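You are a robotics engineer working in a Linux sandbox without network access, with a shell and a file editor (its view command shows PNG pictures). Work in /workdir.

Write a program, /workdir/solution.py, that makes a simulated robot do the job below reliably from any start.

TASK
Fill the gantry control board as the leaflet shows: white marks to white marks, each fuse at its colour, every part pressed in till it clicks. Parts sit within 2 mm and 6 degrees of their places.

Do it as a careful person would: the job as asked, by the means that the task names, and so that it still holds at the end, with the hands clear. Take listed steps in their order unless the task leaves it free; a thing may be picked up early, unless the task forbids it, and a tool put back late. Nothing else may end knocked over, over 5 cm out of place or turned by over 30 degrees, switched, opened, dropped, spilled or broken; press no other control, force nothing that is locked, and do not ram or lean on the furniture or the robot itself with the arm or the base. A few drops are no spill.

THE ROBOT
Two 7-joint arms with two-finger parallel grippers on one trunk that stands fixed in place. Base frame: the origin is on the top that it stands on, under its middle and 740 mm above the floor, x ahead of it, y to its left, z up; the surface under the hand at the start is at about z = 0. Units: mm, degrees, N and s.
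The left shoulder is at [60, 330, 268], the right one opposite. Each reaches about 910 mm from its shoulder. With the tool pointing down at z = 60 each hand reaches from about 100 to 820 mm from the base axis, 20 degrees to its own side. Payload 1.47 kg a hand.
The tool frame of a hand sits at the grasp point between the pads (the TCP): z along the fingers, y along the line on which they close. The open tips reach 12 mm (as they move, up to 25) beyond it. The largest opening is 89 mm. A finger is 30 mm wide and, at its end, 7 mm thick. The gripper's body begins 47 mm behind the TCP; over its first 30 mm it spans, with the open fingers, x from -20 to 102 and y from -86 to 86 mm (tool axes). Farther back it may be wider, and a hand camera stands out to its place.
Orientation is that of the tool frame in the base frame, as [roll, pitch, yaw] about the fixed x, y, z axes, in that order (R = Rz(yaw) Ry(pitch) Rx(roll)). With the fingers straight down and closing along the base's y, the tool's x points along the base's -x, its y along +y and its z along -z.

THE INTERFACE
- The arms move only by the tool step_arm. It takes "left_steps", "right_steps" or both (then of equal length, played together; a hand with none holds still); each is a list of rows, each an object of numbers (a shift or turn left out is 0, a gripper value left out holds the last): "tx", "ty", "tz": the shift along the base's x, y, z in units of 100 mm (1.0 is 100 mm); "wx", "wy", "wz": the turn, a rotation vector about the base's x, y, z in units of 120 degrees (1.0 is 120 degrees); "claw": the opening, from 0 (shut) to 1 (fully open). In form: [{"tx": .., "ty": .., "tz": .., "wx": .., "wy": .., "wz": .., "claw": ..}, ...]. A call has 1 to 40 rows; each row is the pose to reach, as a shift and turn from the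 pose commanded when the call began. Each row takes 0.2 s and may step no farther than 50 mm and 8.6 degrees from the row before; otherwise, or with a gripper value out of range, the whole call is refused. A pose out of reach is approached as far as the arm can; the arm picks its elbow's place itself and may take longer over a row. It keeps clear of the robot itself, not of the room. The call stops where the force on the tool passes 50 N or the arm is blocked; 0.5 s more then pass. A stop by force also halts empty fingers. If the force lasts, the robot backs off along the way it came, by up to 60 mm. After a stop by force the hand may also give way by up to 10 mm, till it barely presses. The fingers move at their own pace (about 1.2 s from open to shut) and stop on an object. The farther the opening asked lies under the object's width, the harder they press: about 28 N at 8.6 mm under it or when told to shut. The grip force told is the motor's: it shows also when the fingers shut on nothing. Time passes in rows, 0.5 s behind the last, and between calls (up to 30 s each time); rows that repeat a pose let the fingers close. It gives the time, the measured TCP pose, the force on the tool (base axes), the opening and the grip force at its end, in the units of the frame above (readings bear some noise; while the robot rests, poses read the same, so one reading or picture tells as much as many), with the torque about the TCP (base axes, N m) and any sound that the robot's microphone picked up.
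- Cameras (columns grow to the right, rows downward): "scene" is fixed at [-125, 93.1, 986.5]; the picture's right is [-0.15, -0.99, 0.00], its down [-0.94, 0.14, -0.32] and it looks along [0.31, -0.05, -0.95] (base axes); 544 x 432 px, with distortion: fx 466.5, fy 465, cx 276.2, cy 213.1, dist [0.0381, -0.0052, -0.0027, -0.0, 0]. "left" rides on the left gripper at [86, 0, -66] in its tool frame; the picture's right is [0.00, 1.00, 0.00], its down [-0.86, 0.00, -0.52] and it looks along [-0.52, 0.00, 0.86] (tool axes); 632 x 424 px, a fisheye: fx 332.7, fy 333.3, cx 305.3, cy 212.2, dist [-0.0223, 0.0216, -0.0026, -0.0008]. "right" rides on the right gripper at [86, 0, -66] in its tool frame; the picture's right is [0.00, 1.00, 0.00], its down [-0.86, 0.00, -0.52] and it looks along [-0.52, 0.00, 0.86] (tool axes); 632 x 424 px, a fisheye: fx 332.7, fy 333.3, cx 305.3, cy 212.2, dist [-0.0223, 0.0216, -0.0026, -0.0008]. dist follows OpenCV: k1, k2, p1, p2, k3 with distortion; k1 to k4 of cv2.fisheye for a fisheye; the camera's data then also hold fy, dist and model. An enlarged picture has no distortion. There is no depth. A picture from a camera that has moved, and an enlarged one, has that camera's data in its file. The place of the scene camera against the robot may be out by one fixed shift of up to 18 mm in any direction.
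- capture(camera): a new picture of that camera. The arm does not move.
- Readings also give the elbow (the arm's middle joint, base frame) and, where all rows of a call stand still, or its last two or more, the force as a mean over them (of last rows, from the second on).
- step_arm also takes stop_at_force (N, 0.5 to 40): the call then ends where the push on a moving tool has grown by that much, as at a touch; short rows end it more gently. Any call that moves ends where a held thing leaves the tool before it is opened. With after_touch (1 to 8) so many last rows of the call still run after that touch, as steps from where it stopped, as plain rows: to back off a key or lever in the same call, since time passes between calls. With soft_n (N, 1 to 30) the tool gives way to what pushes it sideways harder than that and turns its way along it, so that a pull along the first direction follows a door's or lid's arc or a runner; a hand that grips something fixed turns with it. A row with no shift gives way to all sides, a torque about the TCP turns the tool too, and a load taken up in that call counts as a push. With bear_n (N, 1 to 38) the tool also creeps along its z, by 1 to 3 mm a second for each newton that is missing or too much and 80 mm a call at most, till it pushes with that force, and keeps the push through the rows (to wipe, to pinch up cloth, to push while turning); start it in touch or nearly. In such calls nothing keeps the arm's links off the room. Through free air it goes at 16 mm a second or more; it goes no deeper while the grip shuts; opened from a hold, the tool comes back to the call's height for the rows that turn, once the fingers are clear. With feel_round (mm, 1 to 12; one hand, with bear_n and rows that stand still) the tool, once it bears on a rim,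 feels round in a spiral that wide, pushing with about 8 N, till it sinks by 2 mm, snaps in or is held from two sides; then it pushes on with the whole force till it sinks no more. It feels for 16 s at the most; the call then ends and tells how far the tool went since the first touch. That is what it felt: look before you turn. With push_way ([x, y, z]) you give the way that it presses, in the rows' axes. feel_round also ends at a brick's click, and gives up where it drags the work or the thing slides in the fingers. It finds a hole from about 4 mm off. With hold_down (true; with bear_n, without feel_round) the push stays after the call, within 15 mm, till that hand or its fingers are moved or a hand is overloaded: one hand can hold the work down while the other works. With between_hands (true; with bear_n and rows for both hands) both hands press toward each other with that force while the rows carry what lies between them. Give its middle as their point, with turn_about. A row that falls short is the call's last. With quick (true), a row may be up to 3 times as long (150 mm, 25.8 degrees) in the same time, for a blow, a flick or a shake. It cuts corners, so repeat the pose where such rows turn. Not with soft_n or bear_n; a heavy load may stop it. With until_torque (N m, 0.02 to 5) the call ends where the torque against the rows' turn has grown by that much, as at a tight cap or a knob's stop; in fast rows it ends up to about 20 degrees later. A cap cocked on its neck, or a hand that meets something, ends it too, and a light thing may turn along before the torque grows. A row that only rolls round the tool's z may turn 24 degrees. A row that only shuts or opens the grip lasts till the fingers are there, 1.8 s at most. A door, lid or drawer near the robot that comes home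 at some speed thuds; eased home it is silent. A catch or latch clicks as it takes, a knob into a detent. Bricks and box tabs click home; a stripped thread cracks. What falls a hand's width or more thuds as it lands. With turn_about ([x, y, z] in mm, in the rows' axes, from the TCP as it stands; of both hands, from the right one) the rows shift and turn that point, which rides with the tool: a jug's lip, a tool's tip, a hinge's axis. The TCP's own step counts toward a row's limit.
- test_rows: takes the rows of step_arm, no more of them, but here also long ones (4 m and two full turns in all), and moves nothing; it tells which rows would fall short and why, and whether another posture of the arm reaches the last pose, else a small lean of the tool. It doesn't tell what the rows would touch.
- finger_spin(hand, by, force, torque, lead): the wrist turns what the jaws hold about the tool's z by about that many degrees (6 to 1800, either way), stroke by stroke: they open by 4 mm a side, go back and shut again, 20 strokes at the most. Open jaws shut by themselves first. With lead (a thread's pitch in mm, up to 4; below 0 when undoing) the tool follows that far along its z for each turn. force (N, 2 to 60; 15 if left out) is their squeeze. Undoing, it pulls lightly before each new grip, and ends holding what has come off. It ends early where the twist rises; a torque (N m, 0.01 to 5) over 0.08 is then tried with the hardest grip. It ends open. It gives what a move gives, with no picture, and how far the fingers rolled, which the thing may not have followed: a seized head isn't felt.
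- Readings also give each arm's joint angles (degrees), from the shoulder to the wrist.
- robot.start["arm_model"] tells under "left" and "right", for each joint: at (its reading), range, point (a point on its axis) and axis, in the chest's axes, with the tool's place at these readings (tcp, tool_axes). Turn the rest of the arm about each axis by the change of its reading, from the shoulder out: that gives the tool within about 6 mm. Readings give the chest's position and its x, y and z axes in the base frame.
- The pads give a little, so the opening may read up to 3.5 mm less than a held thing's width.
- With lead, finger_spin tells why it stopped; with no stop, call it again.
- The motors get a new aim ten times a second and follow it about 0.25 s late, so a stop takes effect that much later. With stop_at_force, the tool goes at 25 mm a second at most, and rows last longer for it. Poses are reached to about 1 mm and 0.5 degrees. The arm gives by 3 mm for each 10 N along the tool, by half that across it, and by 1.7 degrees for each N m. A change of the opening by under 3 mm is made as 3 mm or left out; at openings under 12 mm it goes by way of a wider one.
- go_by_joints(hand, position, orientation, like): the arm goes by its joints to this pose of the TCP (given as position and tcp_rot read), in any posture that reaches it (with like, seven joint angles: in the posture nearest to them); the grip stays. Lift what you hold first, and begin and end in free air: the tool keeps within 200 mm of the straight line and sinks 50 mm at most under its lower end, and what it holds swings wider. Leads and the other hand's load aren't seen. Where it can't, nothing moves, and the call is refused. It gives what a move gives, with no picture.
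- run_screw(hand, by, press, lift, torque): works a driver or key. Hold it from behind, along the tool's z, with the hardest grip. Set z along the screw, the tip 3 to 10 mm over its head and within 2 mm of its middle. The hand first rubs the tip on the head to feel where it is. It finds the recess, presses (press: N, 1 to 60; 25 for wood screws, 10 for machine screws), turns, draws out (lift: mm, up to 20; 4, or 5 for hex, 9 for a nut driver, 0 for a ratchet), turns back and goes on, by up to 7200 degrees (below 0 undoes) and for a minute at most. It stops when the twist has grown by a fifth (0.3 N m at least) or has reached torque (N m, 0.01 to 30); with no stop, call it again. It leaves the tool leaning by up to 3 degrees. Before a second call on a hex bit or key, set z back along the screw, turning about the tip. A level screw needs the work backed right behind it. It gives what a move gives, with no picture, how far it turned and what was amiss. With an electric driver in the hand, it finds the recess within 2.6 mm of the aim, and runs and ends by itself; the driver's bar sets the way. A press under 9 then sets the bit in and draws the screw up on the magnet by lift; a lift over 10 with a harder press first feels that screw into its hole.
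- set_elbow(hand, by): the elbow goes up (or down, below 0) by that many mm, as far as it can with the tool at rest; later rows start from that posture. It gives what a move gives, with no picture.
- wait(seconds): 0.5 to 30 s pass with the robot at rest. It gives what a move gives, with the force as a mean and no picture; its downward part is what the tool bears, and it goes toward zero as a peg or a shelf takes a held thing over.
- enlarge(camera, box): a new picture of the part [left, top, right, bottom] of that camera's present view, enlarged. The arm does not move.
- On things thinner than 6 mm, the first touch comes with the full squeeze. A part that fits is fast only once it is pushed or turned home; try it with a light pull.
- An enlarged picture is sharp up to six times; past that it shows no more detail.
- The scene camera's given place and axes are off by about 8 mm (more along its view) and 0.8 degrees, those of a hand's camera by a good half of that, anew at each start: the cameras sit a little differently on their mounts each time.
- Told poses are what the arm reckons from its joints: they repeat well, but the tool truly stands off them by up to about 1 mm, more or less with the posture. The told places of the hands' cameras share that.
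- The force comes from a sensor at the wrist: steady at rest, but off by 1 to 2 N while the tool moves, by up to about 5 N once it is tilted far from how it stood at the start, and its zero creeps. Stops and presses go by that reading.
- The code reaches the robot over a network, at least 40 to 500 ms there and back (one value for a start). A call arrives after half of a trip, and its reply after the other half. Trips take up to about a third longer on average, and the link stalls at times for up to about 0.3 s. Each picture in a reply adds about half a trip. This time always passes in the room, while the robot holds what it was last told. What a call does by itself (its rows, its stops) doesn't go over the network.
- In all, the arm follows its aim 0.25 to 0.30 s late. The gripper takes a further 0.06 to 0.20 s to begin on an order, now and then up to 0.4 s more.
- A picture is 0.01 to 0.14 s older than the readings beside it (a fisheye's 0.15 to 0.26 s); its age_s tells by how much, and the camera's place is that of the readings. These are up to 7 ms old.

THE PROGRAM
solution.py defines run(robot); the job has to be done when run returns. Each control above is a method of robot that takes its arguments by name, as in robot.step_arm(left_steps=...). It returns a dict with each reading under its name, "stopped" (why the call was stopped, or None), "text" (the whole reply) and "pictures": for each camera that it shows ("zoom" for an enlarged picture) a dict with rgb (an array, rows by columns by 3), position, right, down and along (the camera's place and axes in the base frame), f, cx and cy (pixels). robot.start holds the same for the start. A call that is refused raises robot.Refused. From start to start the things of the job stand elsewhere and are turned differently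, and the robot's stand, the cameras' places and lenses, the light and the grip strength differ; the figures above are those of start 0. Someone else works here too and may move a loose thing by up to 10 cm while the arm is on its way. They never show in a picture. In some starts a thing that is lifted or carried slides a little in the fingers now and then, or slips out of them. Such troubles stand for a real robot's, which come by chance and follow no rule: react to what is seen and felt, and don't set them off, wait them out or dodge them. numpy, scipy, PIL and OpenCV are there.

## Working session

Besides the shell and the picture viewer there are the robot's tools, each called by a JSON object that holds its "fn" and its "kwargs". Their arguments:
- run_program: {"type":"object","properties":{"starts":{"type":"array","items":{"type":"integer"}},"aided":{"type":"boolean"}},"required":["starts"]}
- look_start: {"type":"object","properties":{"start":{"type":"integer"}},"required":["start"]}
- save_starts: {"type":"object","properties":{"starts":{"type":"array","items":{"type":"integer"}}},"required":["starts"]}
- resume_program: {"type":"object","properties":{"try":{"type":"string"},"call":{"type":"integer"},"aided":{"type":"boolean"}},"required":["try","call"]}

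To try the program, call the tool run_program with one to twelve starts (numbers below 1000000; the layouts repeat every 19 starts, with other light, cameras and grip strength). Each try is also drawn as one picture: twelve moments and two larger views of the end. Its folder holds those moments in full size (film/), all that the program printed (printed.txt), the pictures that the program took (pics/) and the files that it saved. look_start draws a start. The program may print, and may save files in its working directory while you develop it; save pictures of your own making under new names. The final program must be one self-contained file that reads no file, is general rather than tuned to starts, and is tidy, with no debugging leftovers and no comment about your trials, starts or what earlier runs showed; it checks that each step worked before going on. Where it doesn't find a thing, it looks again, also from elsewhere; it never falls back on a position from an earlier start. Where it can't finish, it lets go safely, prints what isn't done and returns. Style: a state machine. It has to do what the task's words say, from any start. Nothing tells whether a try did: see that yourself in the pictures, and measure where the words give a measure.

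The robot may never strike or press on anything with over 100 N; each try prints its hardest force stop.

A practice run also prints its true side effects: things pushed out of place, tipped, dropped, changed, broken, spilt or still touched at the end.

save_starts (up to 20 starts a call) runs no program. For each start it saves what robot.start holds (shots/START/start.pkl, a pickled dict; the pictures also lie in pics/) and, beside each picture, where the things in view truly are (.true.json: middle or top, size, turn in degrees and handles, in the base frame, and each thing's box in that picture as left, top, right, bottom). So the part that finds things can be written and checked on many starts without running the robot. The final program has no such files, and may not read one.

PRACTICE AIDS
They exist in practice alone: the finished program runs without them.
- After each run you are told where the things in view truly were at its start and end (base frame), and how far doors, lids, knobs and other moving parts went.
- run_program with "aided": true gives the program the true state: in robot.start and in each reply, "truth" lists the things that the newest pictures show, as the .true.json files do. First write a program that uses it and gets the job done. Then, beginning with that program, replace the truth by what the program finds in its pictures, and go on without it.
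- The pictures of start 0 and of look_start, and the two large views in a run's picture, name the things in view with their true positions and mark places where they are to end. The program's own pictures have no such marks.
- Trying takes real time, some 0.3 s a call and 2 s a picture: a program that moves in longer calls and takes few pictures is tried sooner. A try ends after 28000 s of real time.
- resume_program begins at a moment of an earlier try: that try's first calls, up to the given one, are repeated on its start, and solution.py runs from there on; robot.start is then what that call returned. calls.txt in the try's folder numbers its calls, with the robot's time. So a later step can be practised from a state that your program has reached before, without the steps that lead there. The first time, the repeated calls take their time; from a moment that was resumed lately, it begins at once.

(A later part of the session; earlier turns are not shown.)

```bash
cd /workdir; cat src/d_vision.py src/e_body.py src/f_rig.py
```

```text
# ------------------------------------------------------------------ vision

class View:
    """An undistorted picture with its camera's pose in the base frame."""

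    def __init__(self, picture, camera, blockers=()):
        self.rgb = picture['rgb']
        self.f, self.centre = picture['f'], np.array([picture['cx'], picture['cy']])
        self.camera = camera
        self.blockers = list(blockers)
        self.size = np.array(self.rgb.shape[1::-1])
        self.smooth = cv2.GaussianBlur(self.rgb.astype(np.float32), (0, 0), 0.8)

    @property
    def eye(self):
        return self.camera[:3, 3]

    def project(self, points):
        local = apply(inverse(self.camera), points)
        return self.f * local[..., :2] / np.maximum(local[..., 2:], 1e-3) + self.centre

    def rays(self, pixels):
        flat = (np.asarray(pixels, float) - self.centre) / self.f
        return np.concatenate([flat, np.ones_like(flat[..., :1])], -1) @ self.camera[:3, :3].T

    def at_height(self, pixels, z):
        rays = self.rays(pixels)
        return self.eye + rays * (z - self.eye[2]) / np.minimum(rays[..., 2:], -1e-3)

    def scale(self, point):
        """Pixels for each mm at this point."""
        return self.f / max(apply(inverse(self.camera), point)[2], 1.0)

    def shows(self, points, margin=3):
        """Which points lie in the picture with nothing known in front of them."""
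        pixels = self.project(points)
        seen = ((pixels > margin) & (pixels < self.size - 1 - margin)).all(1)
        for shape, pose in self.blockers:
            if seen.any():
                back = inverse(pose)
                seen[seen] = ~shape.hides(apply(back, points[seen]), apply(back, self.eye))
        return seen

    def outlines_before(self, point):
        """The pixels of the corners of each known solid that is nearer than a point."""
        ray, distance = unit(point - self.eye), norm(point - self.eye)
        for shape, pose in self.blockers:
            if norm(np.cross(apply(pose, shape.middle) - self.eye, ray)) < shape.span + 0.3 * distance:
                for corners in (apply(pose, corners) for corners in shape.corners):
                    if norm(corners.mean(0) - self.eye) < distance and ((corners - self.eye) @ self.camera[:3, 2]).min() > 5:
                        yield self.project(corners)

    def sample(self, image, pixels):
        return cv2.remap(image, pixels.astype(np.float32), None, cv2.INTER_LINEAR,
                         borderMode=cv2.BORDER_REPLICATE)


def told_camera(picture):
    rotation = np.column_stack([picture['right'], picture['down'], picture['along']])
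    return frame(squared_up(rotation), picture['position'])


class Edges:
    """A shape's edge samples in one view, each with the picture's edges that cross its normal."""

    def __init__(self, view, shape, pose, reach):
        index, points, weight = shape.edges_from(apply(inverse(pose), view.eye))
        seen = view.shows(apply(pose, points))
        self.view, self.index, self.points, self.weight = view, index[seen], points[seen], weight[seen]
        self.scale = view.scale(apply(pose, self.points.mean(0) if seen.any() else shape.middle))
        if not seen.any():
            return
        world = apply(pose, self.points)
        self.pixels = view.project(world)
        along = unit(view.project(world + 0.1 * shape.tangent[self.index] @ pose[:3, :3].T) - self.pixels)
        self.normal = along[:, ::-1] * (1, -1)
        outward = view.project(world + 0.1 * shape.second[self.index] @ pose[:3, :3].T) - self.pixels
        self.normal *= np.where((self.normal * outward).sum(1) < 0, -1, 1)[:, None]
        half = int(np.ceil(reach * self.scale)) + 3
        steps = np.arange(-half, half + 1)
        line = self.pixels[:, None] + steps[:, None] * self.normal[:, None]
        profile = sum(view.sample(view.smooth, line + aside * along[:, None]) for aside in (-1.5, 0, 1.5)) / 3
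        slope = (profile[:, 2:] - profile[:, :-2]) / 2
        strength = np.linalg.norm(slope, axis=2)
        kind, rising = shape.kind[self.index, None], slope.sum(2) > 0
        wrong_way = ((kind == BRIGHT) & rising) | ((kind == DARK) & ~rising)
        before, here, after = strength[:, :-2], strength[:, 1:-1], strength[:, 2:]
        peak = (here > before) & (here >= after) & (here > 2.0) & ~wrong_way[:, 1:-1]
        self.offsets = steps[2:-2] + 0.5 * (before - after) / np.minimum(before - 2 * here + after, -1e-6)
        relative = here / np.maximum((here * peak).max(1, keepdims=True), 1e-6)
        self.quality = peak * np.minimum(here / 6.0, 1.0) * np.minimum(0.25 + 1.5 * relative, 1.0)

    def match(self, pose, width):
        """For each sample at this pose: how far off its best edge lies (mm), and that match's worth."""
        now = ((self.view.project(apply(pose, self.points)) - self.pixels) * self.normal).sum(1)
        error = (self.offsets - now[:, None]) / self.scale
        worth = self.quality / (1 + (error / max(width, 0.6 / self.scale)) ** 2) ** 2
        best = (np.arange(len(error)), worth.argmax(1))
        return error[best], worth[best]

    def slopes(self, pose):
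        """How each sample moves along its normal (mm) with a twist of the shape in its own frame."""
        to_camera = inverse(self.view.camera) @ pose
        local = apply(to_camera, self.points)
        pull = np.c_[self.normal, -(self.normal * local[:, :2]).sum(1) / local[:, 2]]
        pull = (pull * self.view.f / local[:, 2:] / self.scale) @ to_camera[:3, :3]
        return np.c_[pull, np.radians(np.cross(self.points, pull))]


@dataclass
class Fit:
    pose: np.ndarray
    support: float


def fit_edges(views, shape, pose, stiffness, reaches=(2.5, 1.2, 0.5)):
    """Move a shape till its edges lie on those of the pictures. The
    stiffness (6 x 6, in the shape's frame) ties it to its first pose."""
    anchor, support = pose, 0.0
    for reach in reaches:
        found = [edges for edges in (Edges(view, shape, pose, reach) for view in views) if len(edges.index)]
        if sum(len(edges.index) for edges in found) < 12:
            return Fit(pose, 0.0)
        for width in reach * np.array([0.8, 0.55, 0.4, 0.3]):
            information, push = np.zeros((6, 6)), np.zeros(6)
            for edges in found:
                error, worth = edges.match(pose, width)
                slopes = edges.slopes(pose)
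                weighted = slopes.T * (worth * edges.weight / (0.1 + 0.6 * width) ** 2)
                seen, pull = weighted @ slopes, weighted @ error
                # A shape's apparent size tells its distance only roughly.
                doubt = np.r_[0.15 / shape.span * (shape.middle - apply(inverse(pose), edges.view.eye)), 0, 0, 0]
                tied = seen @ doubt
                information += seen - np.outer(tied, tied) / (1 + doubt @ tied)
                push += pull - tied * (doubt @ pull) / (1 + doubt @ tied)
            astray = untwist(inverse(anchor) @ pose)
            pose = pose @ twist(np.linalg.solve(information + stiffness, push - stiffness @ astray))
        support = (sum(edges.match(pose, 0.45)[1] @ edges.weight for edges in found)
                   / sum(edges.weight.sum() for edges in found))
    return Fit(pose, support)


def turned_stiffness(stiffness, pose):
    """A stiffness as it is for a shape that has this pose in the stiffness's frame."""
    both = np.kron(np.eye(2), pose[:3, :3])
    return both.T @ stiffness @ both


def spring(shifts, turns, pose=np.eye(4)):
    """The stiffness that allows these shifts (mm) and turns (degrees), given along
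    the axes of a frame in which the shape has this pose."""
    return turned_stiffness(np.diag(1.0 / np.r_[np.broadcast_to(shifts, 3), np.broadcast_to(turns, 3)] ** 2), pose)


# ------------------------------------------------------- the robot's body

HANDS = ('left', 'right')
OTHER = {'left': 'right', 'right': 'left'}
SIDE = {'left': 1.0, 'right': -1.0}
FULL_OPENING = 89.0
PAD_HALF_WIDTH, FINGER_THICKNESS = 15.0, 7.0
CAMERA_IN_TOOL = frame(np.column_stack([Y, unit((-0.855, 0, -0.519)), unit((-0.519, 0, 0.855))]), (86, 0, -66))
MAST = np.array([block((-110, 44), about(80), (0, 45)), block((-110, 48), about(48), (0, 100)),
                 block((-200, 0), about(48), (0, 1100))])
TABLE = block((-300, 900), about(2000), (-100, 0))[None]


def tip_reach(opening):
    """How far the fingertips stand beyond the TCP."""
    return 25.1 - 50 + np.sqrt(50 ** 2 - ((opening - 22) / 2) ** 2)


def finger_boxes(narrow, wide):
    """The room that the fingers take between two openings, in the tool's frame."""
    tip, inner, outer = tip_reach(np.clip(22, narrow, wide)), narrow / 2, wide / 2
    spans = [(about(2 * PAD_HALF_WIDTH), FINGER_THICKNESS, (tip - 41, tip)), (about(17), 12.5, (tip - 36, tip - 4.5))]
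    return np.array([block(x, (side * inner, side * (outer + thickness)), z)
                     for x, thickness, z in spans for side in (1, -1)])


def palm_boxes(opening):
    """The gripper above its fingers, with the camera and the wrist, in the tool's frame."""
    return np.array([block(about(28), about(opening + 36), (-48, tip_reach(opening) - 34)),
                     block(about(18), about(104 + 0.8 * opening), (-88, -24)),
                     block((-26, 33), about(104), (-100, -44)), block((-37, 37), about(104), (-150, -100)),
                     block((-58, -26), about(42), (-120, -75)), block((72, 110), about(46), (-100, -55)),
                     block((30, 85), about(14), (-128, -85))])


def finger_shape(opening):
    """What the fingers hide from a camera."""
    shape = Shape()
    for box in np.vstack([finger_boxes(opening, opening), palm_boxes(opening)[1:3]]):
        shape.box('black', *zip(box[:3] - box[3:6] - 1.0, box[:3] + box[3:6] + 1.0))
    return shape.finish(1000.0)


class Arm:
    """The kinematics of one arm, and balls that stand for its links."""

    # Each ball: the joints before it, its place when all joints read 0 (from the
    # arm's foot, y toward the robot's middle) and its radius.
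    BALLS = ([(0, (0, 0, z), 73 if z < 60 else 66) for z in (10, 45, 85, 125, 160, 195)]
             + [(1, (0, y, z), 66) for y, z in ((0, 230), (-5, 270), (35, 268))]
             + [(2, (0, 72, z), 56) for z in (262, 305, 350, 395)] + [(2, (0, 15, 430), 56)]
             + [(3, (10, 0, 495), 52), (3, (52, 0, 561), 58), (4, (45, 55, 561), 50), (4, (45, -55, 561), 50)]
             + [(4, (-25, 0, z), 48) for z in (640, 690, 740)]
             + [(5, (-25, 0, 790), 48), (5, (-25, 0, 845), 58), (5, (-25, 35, 900), 48), (5, (-25, -35, 900), 48)]
             + [(6, (-101, 0, z), 46) for z in (880, 920, 960, 1000)])

    def __init__(self, hand, start):
        model, chest = start['arm_model'][hand], np.array(start['chest position'])
        self.limits = np.array(model['range'], float)
        self.points, self.axes = np.array(model['point']) + chest, unit(model['axis'])
        links = self.links(-np.array(model['at']))
        self.tool = links[7] @ frame(squared_up(np.array(model['tool_axes']).T), np.array(model['tcp']) + chest)
        self.points = np.array([apply(link, point) for link, point in zip(links, self.points)])
        self.axes = np.array([link[:3, :3] @ axis for link, axis in zip(links, self.axes)])
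        self.foot, self.side = self.points[0] * (1, 1, 0), SIDE[hand]
        self.ball_links = np.array([ball[0] for ball in self.BALLS])
        self.ball_places = np.array([ball[1] for ball in self.BALLS]) * (1, -self.side, 1) + self.foot
        self.radii = np.array([ball[2] for ball in self.BALLS], float)

    def links(self, joints):
        links = [np.eye(4)]
        for point, axis, angle in zip(self.points, self.axes, np.radians(joints)):
            rotation = cv2.Rodrigues(axis * angle)[0]
            links.append(links[-1] @ frame(rotation, point - rotation @ point))
        return np.array(links)

    def pose(self, joints):
        return self.links(joints)[7] @ self.tool

    def balls(self, joints):
        links = self.links(joints)[self.ball_links]
        return (links[:, :3, :3] @ self.ball_places[..., None])[..., 0] + links[:, :3, 3]

    def solve(self, pose, near=None):
        """Joint angles for a tool pose, well inside their limits, or None. Without
        angles to stay near, the elbow is up and the wrist as straight as it can be."""
        if near is not None:
            return self.settle(pose, np.array(near, float), False)
        wrist = pose[:3, 3] - 220 * pose[:3, 2] - self.foot
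        far = norm(wrist[:2])
        joints = np.array([-self.side * heading(wrist), (far - 330) / 8, 0, np.clip(215 - far / 4.5, 60, 170), 0, 50, 0])
        flange = self.links(joints)[4][:3, :3].T @ pose[:3, 2]
        options = []
        for roll, bend in itertools.product(range(-120, 121, 30), range(-20, 141, 20)):
            trial = np.r_[0, 0, 0, 0, roll, bend]
            direction = turn(self.axes[4], roll)[:3, :3] @ turn(self.axes[5], bend)[:3, :3] @ self.tool[:3, 2]
            options.append((direction @ flange - abs(roll) / 3000, trial[4], trial[5]))
        joints[4:6] = max(options)[1:]
        rest = self.pose(joints)[:3, :3].T @ pose[:3, 0]
        joints[6] = heading(rest) * np.sign(self.axes[6] @ self.tool[:3, 2])
        return self.settle(pose, joints, True)

    def settle(self, pose, joints, straighten):
        ease = np.array([1, 1, 0.5, 1, 0.8, 1, 1])
        for count in range(40):
            links = self.links(joints)
            now = links[7] @ self.tool
            error = np.r_[(pose - now)[:3, 3] / 300, cv2.Rodrigues(pose[:3, :3] @ now[:3, :3].T)[0].ravel()]
            shaping = straighten and count < 8
            if norm(error) < 1e-3 and not shaping:
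                inside = (joints > self.limits[:, 0] + (6, 4, 6, 8, 6, 4, 8)) & (joints < self.limits[:, 1] - (6, 4, 6, 3, 6, 4, 8))
                return joints if inside.all() else None
            spin = (links[:7, :3, :3] @ self.axes[..., None])[..., 0]
            pivots = (links[:7, :3, :3] @ self.points[..., None])[..., 0] + links[:7, :3, 3]
            slopes = np.c_[np.cross(spin, now[:3, 3] - pivots) / 300, spin].T * ease
            wish = -np.radians(joints) * (0, 0, 0.8, 0, 0.05, 0, 0) * shaping
            step = wish + slopes.T @ np.linalg.solve(slopes @ slopes.T + 1e-4 * np.eye(6), error - slopes @ wish)
            joints = joints + np.degrees(ease * step * min(1.0, 0.5 / max(np.abs(step).max(), 1e-9)))
            if straighten:
                joints[[0, 2, 4, 6]] = wrap(joints[[0, 2, 4, 6]])
        return None


# ------------------------------------------------------------ the controls

class Trouble(Exception):
    """A step did not work as planned."""


class Refusal(Trouble):
    """The robot would not make a move."""


class Stopped(Trouble):
    """A move was cut short by a force or by a part that left the fingers."""


def works(step, *arguments):
    """Try a step that has alternatives. A move that was cut short is still a trouble."""
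    try:
        step(*arguments)
    except Stopped:
        raise
    except Trouble:
        return False
    return True


def pose_arguments(pose):
    with warnings.catch_warnings():
        warnings.simplefilter('ignore')
        angles = Rotation.from_matrix(pose[:3, :3]).as_euler('xyz', degrees=True)
    return {'position': pose[:3, 3].tolist(), 'orientation': angles.tolist()}


class Rig:
    """The robot's controls and cameras in terms of poses, and what it last reported."""

    def __init__(self, robot):
        self.robot, self.reading = robot, dict(robot.start)
        self.arms = {hand: Arm(hand, robot.start) for hand in HANDS}
        self.lenses = {hand: robot.start['pictures'][hand] for hand in HANDS}
        self.aim = {hand: self.tool(hand) for hand in HANDS}
        self.mount = {hand: inverse(self.tool(hand)) @ told_camera(self.lenses[hand]) for hand in HANDS}
        self.correction = {hand: np.eye(4) for hand in HANDS}
        self.at_rest, self.clicks = True, 0

    def tool(self, hand):
        rotation = Rotation.from_euler('xyz', self.reading[hand + '_tcp_rot'], degrees=True)
        return frame(rotation.as_matrix(), self.reading[hand + '_position'])

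    def camera(self, hand):
        return self.tool(hand) @ self.mount[hand] @ self.correction[hand]

    def joints(self, hand):
        return np.array(self.reading[hand + '_joint angles'], float)

    def opening(self, hand):
        return float(self.reading[hand + '_gripper_width'])

    def call(self, control, **arguments):
        try:
            reply = getattr(self.robot, control)(**arguments)
        except self.robot.Refused as refusal:
            raise Refusal(f'{control} was refused: {refusal}') from None
        self.reading.update(reply)
        self.clicks += any(word in str(reply.get('heard')) for word in ('snap', 'click'))
        return reply

    def rest(self):
        if not self.at_rest:
            self.call('wait', seconds=0.5)
            self.at_rest = True

    def rows(self, hand, pose, pace):
        """The rows of a straight way from the commanded pose, of at most pace mm each."""
        start = self.aim[hand]
        way = untwist(frame(pose[:3, :3] @ start[:3, :3].T, (pose - start)[:3, 3]))
        count = int(np.clip(np.ceil(max(norm(way[:3]) / pace, norm(way[3:]) / 6)), 1, 36))
        scaled = way / np.repeat((100, 120), 3)
        return [dict(zip(('tx', 'ty', 'tz', 'wx', 'wy', 'wz'), (scaled * (i + 1) / count).tolist()))
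                for i in range(count)]

    def step(self, hand, rows, pose=None, **options):
        """Play rows that end at this pose. Tells why they were stopped, if they were."""
        stopped = self.call('step_arm', **{hand + '_steps': rows}, **options)['stopped']
        self.at_rest = False
        self.aim[hand] = self.tool(hand) if stopped or pose is None else pose
        return stopped

    def glide(self, hand, pose, pace=30.0):
        """Go straight to a pose through free air."""
        stopped = self.step(hand, self.rows(hand, pose, pace), pose)
        self.check_arrival(hand, pose, stopped, 8.0)

    def feel(self, hand, pose, force=4.0, pace=4.0):
        """Go straight to a pose, but stop at a touch. Tells whether there was one."""
        stopped = self.step(hand, self.rows(hand, pose, pace), pose, stop_at_force=force)
        if not stopped:
            self.check_arrival(hand, pose, None)
        return bool(stopped)

    def bear(self, hand, force, rows, **options):
        """Press straight down with a force for a number of rows. Tells whether something clicked."""
        clicks = self.clicks
        self.step(hand, [{'tz': 0.0}] * rows, bear_n=force, push_way=(-Z).tolist(), **options)
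        return self.clicks > clicks

    def swing(self, hand, pose, joints):
        """Go to a pose by the joints."""
        stopped = self.call('go_by_joints', hand=hand, like=joints.tolist(), **pose_arguments(pose))['stopped']
        self.at_rest, self.aim[hand] = False, pose
        self.check_arrival(hand, pose, stopped)

    def check_arrival(self, hand, pose, stopped, slack=3.0):
        distance, angle = gap(self.tool(hand), pose)
        if stopped or max(distance, angle) > 2.0:
            self.aim[hand] = self.tool(hand)
        if stopped:
            raise Stopped(f'the {hand} hand was {stopped}')
        if max(distance, angle) > slack:
            raise Trouble(f'the {hand} hand ends {distance:.0f} mm from its aim')

    def reaches(self, hand, pose):
        """Whether the robot can go straight to this pose without meeting itself."""
        reply = self.robot.test_rows(**{hand + '_steps': self.rows(hand, pose, 15.0)})
        return 'every row is in reach' in reply['text']

    def grip(self, hand, opening):
        """Open or shut the fingers, and tell how far apart they end."""
        row = {'claw': float(np.clip(opening / FULL_OPENING, 0, 1))}
        self.step(hand, [row, row], self.aim[hand])
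        return self.opening(hand)

    def pixel(self, hand, point):
        """Where a point shows in a hand's fisheye picture."""
        lens, local = self.lenses[hand], apply(inverse(self.camera(hand)), point)
        angle = np.arctan2(norm(local[:2]), local[2])
        bent = angle * (1 + np.asarray(lens['dist']) @ angle ** np.arange(2, 9, 2))
        return bent * unit(local[:2]) * (lens['f'], lens['fy']) + (lens['cx'], lens['cy'])

    def look(self, hand, point, radius):
        """An enlarged picture of what lies within a radius of a point."""
        self.rest()
        lens = self.lenses[hand]
        size = np.array(lens['rgb'].shape[1::-1])
        half = np.minimum(lens['f'] * np.arctan2(radius, norm(point - self.camera(hand)[:3, 3])), size / 2)
        middle = np.clip(self.pixel(hand, point), half, size - half)
        box = np.r_[middle - half, middle + half].round().astype(int).tolist()
        picture = self.call('enlarge', camera=hand, box=box)['pictures']['zoom']
        fingers = (finger_shape(self.opening(hand)), self.tool(hand))
        return View(picture, self.camera(hand), [fingers])
```

```bash
cd /workdir; cat src/h_finding.py
```

```text
# ---------------------------------------------------------- finding things

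LEAST_WORTH, SURE_WORTH = 0.22, 0.36
TONE_AXES = np.array([[0.3, 0.3, 0.3], [0.707, -0.707, 0], [0.408, 0.408, -0.816]], np.float32)


def tones(rgb):
    """Brightness and two colour figures, to which exposure and colour cast only add constants."""
    return np.log(np.asarray(rgb, np.float32) + 10) @ TONE_AXES.T


def tone_of(colour):
    return tones(PALETTE[colour]) - tones(PALETTE['table'])


def shrunk(view, point, half, pixel):
    """The tones of a square round a point, in pixels of this many mm and half of them each
    way, and a mask that is 0 where the view ends or something known stands in front."""
    step, centre = view.scale(point) * pixel, view.project(point)
    grid = centre + step * np.stack(np.meshgrid(*2 * [np.arange(-half, half + 1)]), -1)
    soft = cv2.GaussianBlur(view.rgb, (0, 0), 0.45 * step) if step > 1.5 else view.rgb
    clear = ((grid >= 0) & (grid <= view.size - 1)).all(2).astype(np.float32)
    for outline in view.outlines_before(point):
        cv2.fillConvexPoly(clear, cv2.convexHull(np.round((outline - centre) / step + half).astype(np.int32)), 0)
    return tones(view.sample(soft, grid)), clear


def table_tone(image):
    """The commonest dull tone of a picture."""
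    flat = image.reshape(-1, 3)
    return np.median(flat[np.argsort(np.linalg.norm(flat[:, 1:], axis=1))[:max(len(flat) // 2, 1)]], axis=0)


def correlations(image, clear, drawings, masks):
    """How well each drawing agrees, inside its mask, with each window of an image where that is clear."""
    size = (int(np.sqrt(masks.shape[1])),) * 2
    masks = masks / masks.sum(1, keepdims=True)
    weighted = drawings.transpose(0, 2, 1) * masks[:, None]

    def windows(values):
        return np.lib.stride_tricks.sliding_window_view(values, size, (0, 1)).reshape(-1, masks.shape[1])

    seen, valid = windows(image * clear[..., None]), np.ones_like(masks[:1]) if clear.all() else windows(clear)
    share = valid @ masks.T + 1e-6
    seen_mean = (seen @ masks.T).reshape(-1, 3, len(masks)) / share[:, None]
    drawn_mean = (valid @ weighted.reshape(-1, masks.shape[1]).T).reshape(len(valid), -1, 3).transpose(0, 2, 1) / share[:, None]
    agreement = seen.reshape(len(seen) // 3, -1) @ weighted.reshape(len(masks), -1).T / share - (seen_mean * drawn_mean).sum(1)
    seen_spread = np.maximum(windows((image ** 2).sum(2) * clear) @ masks.T / share - (seen_mean ** 2).sum(1), 0) + 0.002
    drawn_spread = np.maximum(valid @ ((drawings ** 2).sum(2) * masks).T / share - (drawn_mean ** 2).sum(1), 0) + 1e-4
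    scale = np.sqrt(np.sqrt(seen_spread * drawn_spread) * (seen_spread + drawn_spread) / 2)
    return agreement / scale * np.sqrt(np.minimum(share / 0.6, 1))


def likeness(view, shape, poses, slack, detail=16):
    """Compare a view with drawings of a shape at poses that share its middle, each shifted by up to slack
    mm. Gives each pose's best correlation and the pixel where its middle then shows."""
    middle, pixel = apply(poses[0], shape.middle), shape.span / detail
    half, reach, step = int(detail) + 3, int(np.ceil(slack / pixel)), view.scale(middle) * pixel
    size, centre = 2 * half + 1, view.project(middle)
    image, clear = shrunk(view, middle, half + reach, pixel)
    outside = clear > 0
    outside[2:-2, 2:-2] = False
    rim = image[outside] if outside.any() else image[0]
    table = table_tone(rim)
    ground = np.exp(np.linalg.solve(TONE_AXES, np.median(rim, axis=0) - table + tones(PALETTE['table']))) - 10
    blank = np.tile(np.r_[np.maximum(ground, 0), 0].astype(np.float32), (4 * size, 4 * size, 1))
    drawings, masks = [], []
    for pose in poses:
        shade = 0.7 + 0.3 * np.maximum(shape.face_normals @ pose[2, :3], -0.5)
        values = np.c_[shape.face_colours * shade[:, None], np.ones(len(shade))].tolist()
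        pixels = 4 * ((view.project(apply(pose, shape.face_corners)) - centre) / step + half) + 1.5
        canvas = shape.paint(blank.copy(), pixels, apply(inverse(pose), view.eye), values)
        canvas = cv2.GaussianBlur(cv2.resize(canvas, (size, size), interpolation=cv2.INTER_AREA), (3, 3), 0.55)
        drawings.append(tones(canvas[..., :3]).reshape(-1, 3))
        masks.append(np.minimum(cv2.blur(canvas[..., 3], (7, 7)) * 3, 1).ravel())
    scores = correlations(image - table, clear, np.array(drawings), np.array(masks))
    rows, columns = np.divmod(scores.argmax(0), 2 * reach + 1)
    return scores.max(0), centre + step * (np.c_[columns, rows] - reach)


def about_middle(shape, rotation, middle):
    """The pose with this rotation that puts a shape's middle at a point."""
    return placed(rotation, middle) @ frame(None, -shape.middle)


def tipped(up):
    """A rotation that turns this direction of a shape upward."""
    return inverse(axes(X if abs(up[0]) < 0.9 else -Z, up))


def best_matches(view, shape, rotations, middle, slack, count, detail=16):
    """The poses that look most like what a view shows near a point; seen from above, they keep its height."""
    scores, pixels = likeness(view, shape, [about_middle(shape, r, middle) for r in rotations], slack, detail)
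    chosen = []
    for i in np.argsort(-scores):
        if len(chosen) < count and all(gap(rotations[i], rotations[j])[1] > 25 for j in chosen):
            chosen.append(i)
    if lean(view.eye - middle) < 60:
        places = view.at_height(pixels, middle[2])
    else:
        places = view.eye + unit(view.rays(pixels)) * norm(middle - view.eye)
    return [(scores[i], about_middle(shape, rotations[i], places[i])) for i in chosen]


def strength_of(image, colour):
    """How much each pixel's tones look like a colour."""
    chroma, wanted = (image - table_tone(image))[..., 1:], tone_of(colour)[1:]
    if colour == 'black':
        return -1.3 * image[..., 0] - 2 * np.maximum(np.linalg.norm(chroma, axis=2) - 0.15, 0)
    way = unit(wanted)
    return np.clip((chroma @ way - 1.2 * np.abs(chroma @ (-way[1], way[0]))) / (0.6 * norm(wanted)), 0, 1)


def blobs(view, colours, size, least=0.12):
    """The spots of these colours, about this many mm wide, that a view shows: their places a little
    above the table and their strengths, the strongest first. A piece of a line counts as weak."""
    width = size * view.scale(view.at_height(view.size / 2, 0))
    zoom = min(10.0 / width, 1.0)
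    image, width = tones(cv2.resize(view.rgb, None, fx=zoom, fy=zoom, interpolation=cv2.INTER_AREA)), width * zoom
    strength = np.max([strength_of(image, colour) for colour in colours], axis=0).astype(np.float32)
    spot = cv2.GaussianBlur(strength, (0, 0), 0.3 * width) - cv2.GaussianBlur(strength, (0, 0), 0.9 * width)
    rows, columns = np.nonzero((spot == cv2.dilate(spot, np.ones((int(width) | 1,) * 2))) & (spot > least))
    soft = cv2.GaussianBlur(strength, (0, 0), 0.5 * width)
    xx, xy, yy = (cv2.Sobel(soft, -1, 2 - n, n) for n in range(3))
    spot *= np.clip(1.2 - np.hypot(xx - yy, 2 * xy) / np.maximum(-xx - yy, 1e-6), 0.2, 1)
    order = np.argsort(-spot[rows, columns])
    pixels = (np.c_[columns, rows][order] + 0.5) * view.size[0] / image.shape[1] - 0.5
    return zip(view.at_height(pixels, 10), spot[rows, columns][order])


def on_level(pose, sink=0.3):
    """The stiffness for a thing that may only slide and turn on what it stands on."""
    return spring((6, 6, sink), (0.3, 0.3, 8), pose)


def find_flat(views, shape):
    """The pose of a large thing that lies flat on the table, or None."""
    matches, fits = [], []
    for view in views:
        middle = view.at_height(view.size / 2, shape.middle[2])
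        turns = [turn(Z, a) for a in range(0, 360, 10)]
        matches += [(*match, view) for match in best_matches(view, shape, turns, middle, 130, 2, shape.span // 9)]
    for _, pose, view in sorted(matches, key=lambda match: -match[0])[:5]:
        turns = [turn(Z, heading(pose[:3, 0]) + a) for a in range(-10, 11, 2)]
        score, pose = best_matches(view, shape, turns, apply(pose, shape.middle), 20, 1, 40)[0]
        fit = fit_edges([view], shape, pose, on_level(pose, 4), (5, 3, 1.5, 1))
        fits.append((fit.support * score * view.shows(apply(pose, shape.points)).mean(), fit.pose))
    worth, pose = max(fits, key=lambda fit: fit[0])
    return pose if worth > 0.1 else None


def find_leaflet(views):
    """The pose of the leaflet, from the long step in brightness along its lower edge; or None."""
    cell, xs, ys = 3.0, np.arange(300, 760, 3.0), np.arange(-520, 720, 3.0)
    grid = np.stack(np.meshgrid(xs, ys, [0.0], indexing='ij'), -1).reshape(-1, 3)
    total, count = np.zeros((len(xs), len(ys)), np.float32), np.zeros((len(xs), len(ys)), np.float32)
    for view in views:
        image = tones(view.sample(view.smooth, view.project(grid).reshape(len(xs), len(ys), 2)))
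        colourful = np.maximum(np.linalg.norm((image - table_tone(image))[..., 1:], axis=2) - 0.25, 0)
        paper = 1.3 * image[..., 0] + 2 * image[..., 2] - 3 * colourful
        seen = cv2.erode(view.shows(grid).reshape(total.shape).astype(np.uint8), np.ones((9, 3)), borderValue=0)
        ahead = np.minimum(np.roll(paper, -1, 0), np.roll(paper, -3, 0))
        total += seen * np.clip(ahead - np.maximum(np.roll(paper, 1, 0), np.roll(paper, 3, 0)), 0, 0.3) / 0.3
        count += seen
    step, yaws, scores = total / np.maximum(count, 1), np.arange(-30, 31), []
    for yaw in yaws:
        kernel = np.zeros((101, 161), np.float32)
        for along in np.arange(-CARD_SIZE[1] / 2 - 24, CARD_SIZE[1] / 2 + 25, cell):
            row, column = np.round(along / cell * level(yaw + 90)[:2]).astype(int) + (50, 80)
            kernel[row, column] += cell / (CARD_SIZE[1] if abs(along) <= CARD_SIZE[1] / 2 else -60)
        scores.append(cv2.filter2D(step, -1, kernel, borderType=cv2.BORDER_CONSTANT))
    scores, fits = np.array(scores), []
    for _ in range(3):
        yaw, row, column = np.unravel_index(scores.argmax(), scores.shape)
        pose = shift(xs[row], ys[column]) @ turn(Z, yaws[yaw]) @ CARD_IN_LEAFLET
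        fit = fit_edges(views, CARD, pose, on_level(pose), (8, 4))
        sides = [edges.match(fit.pose, 3.0)[1][edges.points[:, 0] > 10]
                 for edges in (Edges(view, CARD, fit.pose, 4) for view in views) if len(edges.index)]
        fits.append((scores.max() * np.concatenate([[0], *sides]).mean(), fit.pose @ inverse(CARD_IN_LEAFLET)))
        scores[:, max(row - 12, 0):row + 13] = 0
    worth, pose = max(fits, key=lambda fit: fit[0])
    return pose if worth > 0.15 else None


def judged(views, kind, fit):
    """A fitted part, with how well its colours and edges agree with the views (0 to 1)."""
    alike = np.mean([likeness(view, kind.shape, [fit.pose], 0.1, 22)[0][0] for view in views])
    support = fit.support if len(views) == 1 else np.mean(
        [fit_edges([view], kind.shape, fit.pose, spring(0.5, 0.01), (0.8,)).support for view in views])
    return Part(kind, fit.pose, max(alike, 0) * support, support)


def part_at_rest(view, kind, pixel, bench, slack=9.0, thorough=False):
    """The part, lying or standing in a usual way, that best explains a view near a pixel."""
    shape, floor, matches = kind.shape, bench.floor(view.at_height(pixel, 12)), []
    rests = [(up, floor - ((shape.hull - shape.middle) @ up).min()) for up in kind.rests]
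    if floor >= HOLDER.high[2]:
        rests.append((Z, floor + shape.middle[2]))
    for up, height in rests:
        rotations = [turn(Z, a) @ tipped(up) for a in range(0, 360, 12)]
        matches += best_matches(view, shape, rotations, view.at_height(pixel, height), slack, 2)
    best = sorted(matches, key=lambda match: -match[0])[:10 if thorough else 3]
    fits = []
    for score, pose in best:
        if score > (0.3 if thorough else max(0.42, best[0][0] - 0.08)):
            rotations = [turn(Z, a) @ placed(pose, (0, 0, 0)) for a in range(-9, 10, 3)]
            pose = best_matches(view, shape, rotations, apply(pose, shape.middle), 1.5, 1, 28)[0][1]
            fits.append(fit_edges([view], shape, pose, resting(Part(kind, pose)), (1.4, 0.8, 0.5)))
    return max((judged([view], kind, fit) for fit in fits), key=lambda part: part.worth, default=None)


def meeting_point(views, pixels):
    """The point that lies nearest to the rays through a pixel of each view."""
    across = [np.eye(3) - np.outer(ray, ray) for ray in (unit(view.rays(pixel)) for view, pixel in zip(views, pixels))]
    return np.linalg.solve(sum(across), sum(matrix @ view.eye for matrix, view in zip(across, views)))


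def part_anyhow(views, kind, middle):
    """The part, turned in any way, that best explains two views near a point."""
    shape, fits, tried = kind.shape, [], []
    ups = [level(137.5 * i) * np.sqrt(1 - z * z) + z * Z for i, z in enumerate(np.linspace(-0.98, 0.98, 70))]
    rotations = [turn(Z, a) @ tipped(up) for up in ups if len(kind.turns) == 1 or up[1] > -0.1 for a in range(0, 360, 20)]
    found = [likeness(view, shape, [about_middle(shape, r, middle) for r in rotations], 8, 13) for view in views]
    for i in np.argsort(-sum(scores for scores, _ in found)):
        if len(tried) < 6 and all(gap(rotations[i], other)[1] > 25 for other in tried):
            tried.append(rotations[i])
            pose = about_middle(shape, rotations[i], meeting_point(views, [pixels[i] for _, pixels in found]))
            fits.append(fit_edges(views, shape, pose, spring(4, 15), (2.5, 1.8, 1.2, 0.8, 0.5)))
    return max((judged(views, kind, fit) for fit in fits), key=lambda part: part.worth)


def stripe_scores(view, pose, rolls):
    """How well the capacitor's sleeve shows its stripe after each of these rolls (in steps
    of 3 degrees): from 2 where it plainly does to -2 where it does not; 0 where that side is hidden."""
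    normals = np.array([level(a) for a in range(0, 360, 3)])[:, None]
    points = apply(pose, 9.1 * normals + np.arange(2, 30)[:, None] * Z)
    seen = (unit(view.eye - points) * (normals @ pose[:3, :3].T)).sum(2) > 0.25
    seen &= view.shows(points.reshape(-1, 3)).reshape(seen.shape)
    red, _, blue = np.log(view.sample(view.smooth, view.project(points)) + 10).transpose(2, 0, 1)

    def evidence(values, valid):
        return (np.clip(values, -1, 1) * valid).sum(1) / np.maximum(valid.sum(1), 10)

    pale = evidence(np.minimum((blue - red + 0.25) / 0.1, (blue - 3.8) / 0.3), seen)
    step, both = np.roll(blue, -1, 0) - np.roll(blue, 1, 0), np.roll(seen, -1, 0) & np.roll(seen, 1, 0)
    rising, falling = (evidence((way * step - 0.22) / 0.22, both) for way in (1, -1))
    inside = (np.asarray(rolls)[:, None] + np.arange(STRIPE[0], STRIPE[1] + 1, 3)) // 3 % 120
    broken = np.maximum(np.maximum(rising, falling), 0)[inside[:, 3:-3]].max(1)
    return pale[inside].mean(1) + (rising[inside[:, 0]] + falling[inside[:, -1]]) / 2 - broken


def rolled(views, part, stiffness, expected=None):
    """A round part turned about its axis as its stripe, or else its pins, show it. A pose
    that it is expected to have settles what the views leave open."""
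    rolls = np.arange(-180, 180, 3)
    scores = sum(stripe_scores(view, part.pose, rolls) for view in views)
    if expected is not None:
        scores += 0.6 * np.exp(-(wrap(rolls - heading(part.pose[:3, :3].T @ expected[:3, 0])) / 20) ** 2)
    best = scores.argmax()
    likely = [turn(Z, roll) for roll in rolls[(scores > scores[best] - 0.1) & ((rolls - rolls[best]) % 15 == 0)]]
    fits = [fit_edges(views, part.kind.shape, part.pose @ roll, turned_stiffness(stiffness, roll), (0.9, 0.5)) for roll in likely]
    return judged(views, part.kind, max(fits, key=lambda fit: fit.support))


def measure(views, kind, middle, bench):
    """The part near a point, from close views of it; or None."""
    guesses = [part for part in (part_at_rest(view, kind, view.project(middle), bench, 9, True) for view in views) if part]
    settled = [judged(views, kind, fit_edges(views, kind.shape, part.pose, resting(part))) for part in guesses]
    best = max(settled, key=lambda part: part.worth, default=Part(kind, about_middle(kind.shape, np.eye(4), middle), 0.0))
    if len(views) > 1:
        askew = [judged(views, kind, fit_edges(views, kind.shape, best.pose, spring(4, 15)))]
        if best.worth < 0.6:
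            askew.append(part_anyhow(views, kind, middle))
        best = max([best] + [part for part in askew if part.worth > best.worth + 0.06], key=lambda part: part.worth)
    if kind.round:
        best = rolled(views, best, loose_in_roll(best, spring(1, 2)))
    return best if best.worth > SURE_WORTH else None


def followed(view, part, stiffness, rotations, slack):
    """A part fitted anew near its expected pose, from which it may have turned by one of these rotations."""
    shape, fits = part.kind.shape, []
    matches = best_matches(view, shape, [rotation @ placed(part.pose, (0, 0, 0)) for rotation in rotations], part.middle, slack, 2, 26)
    for pose in [part.pose] + [pose for _, pose in matches]:
        fits.append(fit_edges([view], shape, pose, stiffness, (1.6, 0.9, 0.5)))

    def likelihood(found):
        astray = (found.middle - part.middle) @ part.pose[:3, :3]
        return found.worth * np.exp(-astray @ stiffness[:3, :3] @ astray / 50)

    best = max((judged([view], part.kind, fit) for fit in fits), key=likelihood)
    return rolled([view], best, stiffness, part.pose) if part.kind.round else best


def in_fingers(view, part, tool, play):
    """A held part fitted anew; play is how far it may have turned unnoticed. It is taken
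    to sit as before, unless the view plainly shows that it has slid or turned."""
    shape, ray, closing = part.kind.shape, unit(part.middle - view.eye), tool[:3, 1]

    def stiffness(turning):
        return loose_in_roll(part, spring((1.2, 0.4, 1.2), (0.2, turning, 0.2), inverse(tool) @ part.pose))

    def fitted(pose, turning):
        return judged([view], part.kind, fit_edges([view], shape, pose, stiffness(turning), (1.6, 0.9, 0.5)))

    def slid(angles):
        rotations = [turn(closing, a) @ placed(part.pose, (0, 0, 0)) for a in angles]
        for _, pose in best_matches(view, shape, rotations, part.middle, 8, 2, 26):
            across = np.cross(apply(pose, shape.middle) - view.eye, closing)
            slide = across @ (view.eye - part.middle) / (across @ tool[:3, 2])
            yield about_middle(shape, pose, part.middle + slide * tool[:3, 2])

    def preferred(old, poses, turning, gain, more_support):
        new = max((fitted(pose, turning) for pose in poses), key=lambda found: found.worth)
        return new if new.worth > gain * old.worth and new.support > old.support + more_support else old

    # Along the line of sight the old place is the surer one.
    best = fitted(part.pose, play)
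    best.pose = moved(best.pose, -0.8 * ((best.middle - part.middle) @ ray) * ray)
    best = preferred(best, slid([0]), play, 1.06, -0.01)
    if best.support < 0.72:
        best = preferred(best, [*slid(range(-40, 41, 5)), *(moved(best.pose, d * ray) for d in (-10, -5, 5, 10))], 3, 1.15, 0.08)
    return rolled([view], best, stiffness(play), part.pose) if part.kind.round else best


def loose_in_roll(part, stiffness):
    """The stiffness with a round part left free to turn about its axis."""
    if part.kind.round:
        stiffness[5, :] = stiffness[:, 5] = 0
        stiffness[5, 5] = 1 / 20 ** 2
    return stiffness


def resting(part):
    """The stiffness for a part at rest."""
    return loose_in_roll(part, on_level(part.pose, 0.5))


def spots_of(view, kind, others):
    """The spots in a view that have the colour of a kind of part and are none of these others."""
    return [(spot, strength) for spot, strength in blobs(view, kind.colours, 1.1 * kind.shape.span)
            if view.shows(spot + 0.7 * kind.shape.span * np.array([X, Y, -X, -Y])).all()
            and all(norm((spot - other.middle)[:2]) > 12 for other in others)]


def find_parts(view, kinds, bench):
    """The parts of these kinds that a view seems to show."""
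    parts = [part_at_rest(view, kind, view.project(spot), bench, 0.45 * kind.shape.span)
             for kind in kinds for spot, _ in spots_of(view, kind, bench.seated.values())[:18]]
    return [part for part in parts if part and part.worth > LEAST_WORTH]


def distinct(parts):
    """Of sightings that overlap, only the best."""
    kept = []
    for part in sorted(parts, key=lambda part: -part.worth):
        if all(norm((part.middle - other.middle)[:2]) > 0.42 * (part.kind.shape.span + other.kind.shape.span) for other in kept):
            kept.append(part)
    return kept


def sight_board(view, board, rough):
    """A fit of the board in one view; a rough guess of its pose may be some centimetres off."""
    if not rough:
        return fit_edges([view], BOARD, board, spring(2, 0.5), (1.5, 0.8, 0.5))
    turns, middle = [turn(Z, heading(board[:3, 0]) + a) for a in (-2, 0, 2)], apply(board, BOARD.middle)
    guesses = [best_matches(view, COARSE_BOARD, turns, middle + dz * Z, 22, 1, 44)[0] for dz in (-9, 0, 9)]
    return fit_edges([view], BOARD, max(guesses, key=lambda guess: guess[0])[1], spring(6, 0.7), (4, 2.5, 1.5, 0.8, 0.5))


def calibrate(views, board):
    """The board's pose and each camera's error on its mount, from views of the board (with their
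    hands) whose cameras stand as told. Each arm may also misjudge its own place a little."""
    def unpack(values):
        return shift(*values[:2]) @ turn(Z, values[2]), dict(zip(HANDS, values[3:].reshape(2, 9)))

    def misfits(values):
        pose, errors = unpack(values)
        apart = [untwist(inverse(moved(told, errors[hand][6:]) @ twist(errors[hand]) @ seen) @ pose)
                 for hand, told, seen in sights]
        return np.r_[(np.array(apart) / np.repeat((0.25, 0.12), 3)).ravel(),
                     values[3:] / np.tile((5, 5, 9, 0.5, 0.5, 0.5, 0.7, 0.7, 0.1), 2)]

    cameras, values = [view.camera for _, view in views], np.r_[board[:2, 3], heading(board[:3, 0]), np.zeros(18)]
    for rough in (True, False, False):
        (board, errors), sights = unpack(values), []
        for (hand, view), told in zip(views, cameras):
            view.camera = moved(told, errors[hand][6:]) @ twist(errors[hand])
            fit = sight_board(view, board, rough)
            if fit.support > 0.35:
                sights.append((hand, told, inverse(view.camera) @ fit.pose))
        if any(sum(sight[0] == hand for sight in sights) < 2 for hand in HANDS):
            raise Trouble('the cameras do not see the board well')
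        values = least_squares(misfits, values, loss='soft_l1').x
    board, errors = unpack(values)
    return board, {hand: twist(errors[hand]) for hand in HANDS}
```

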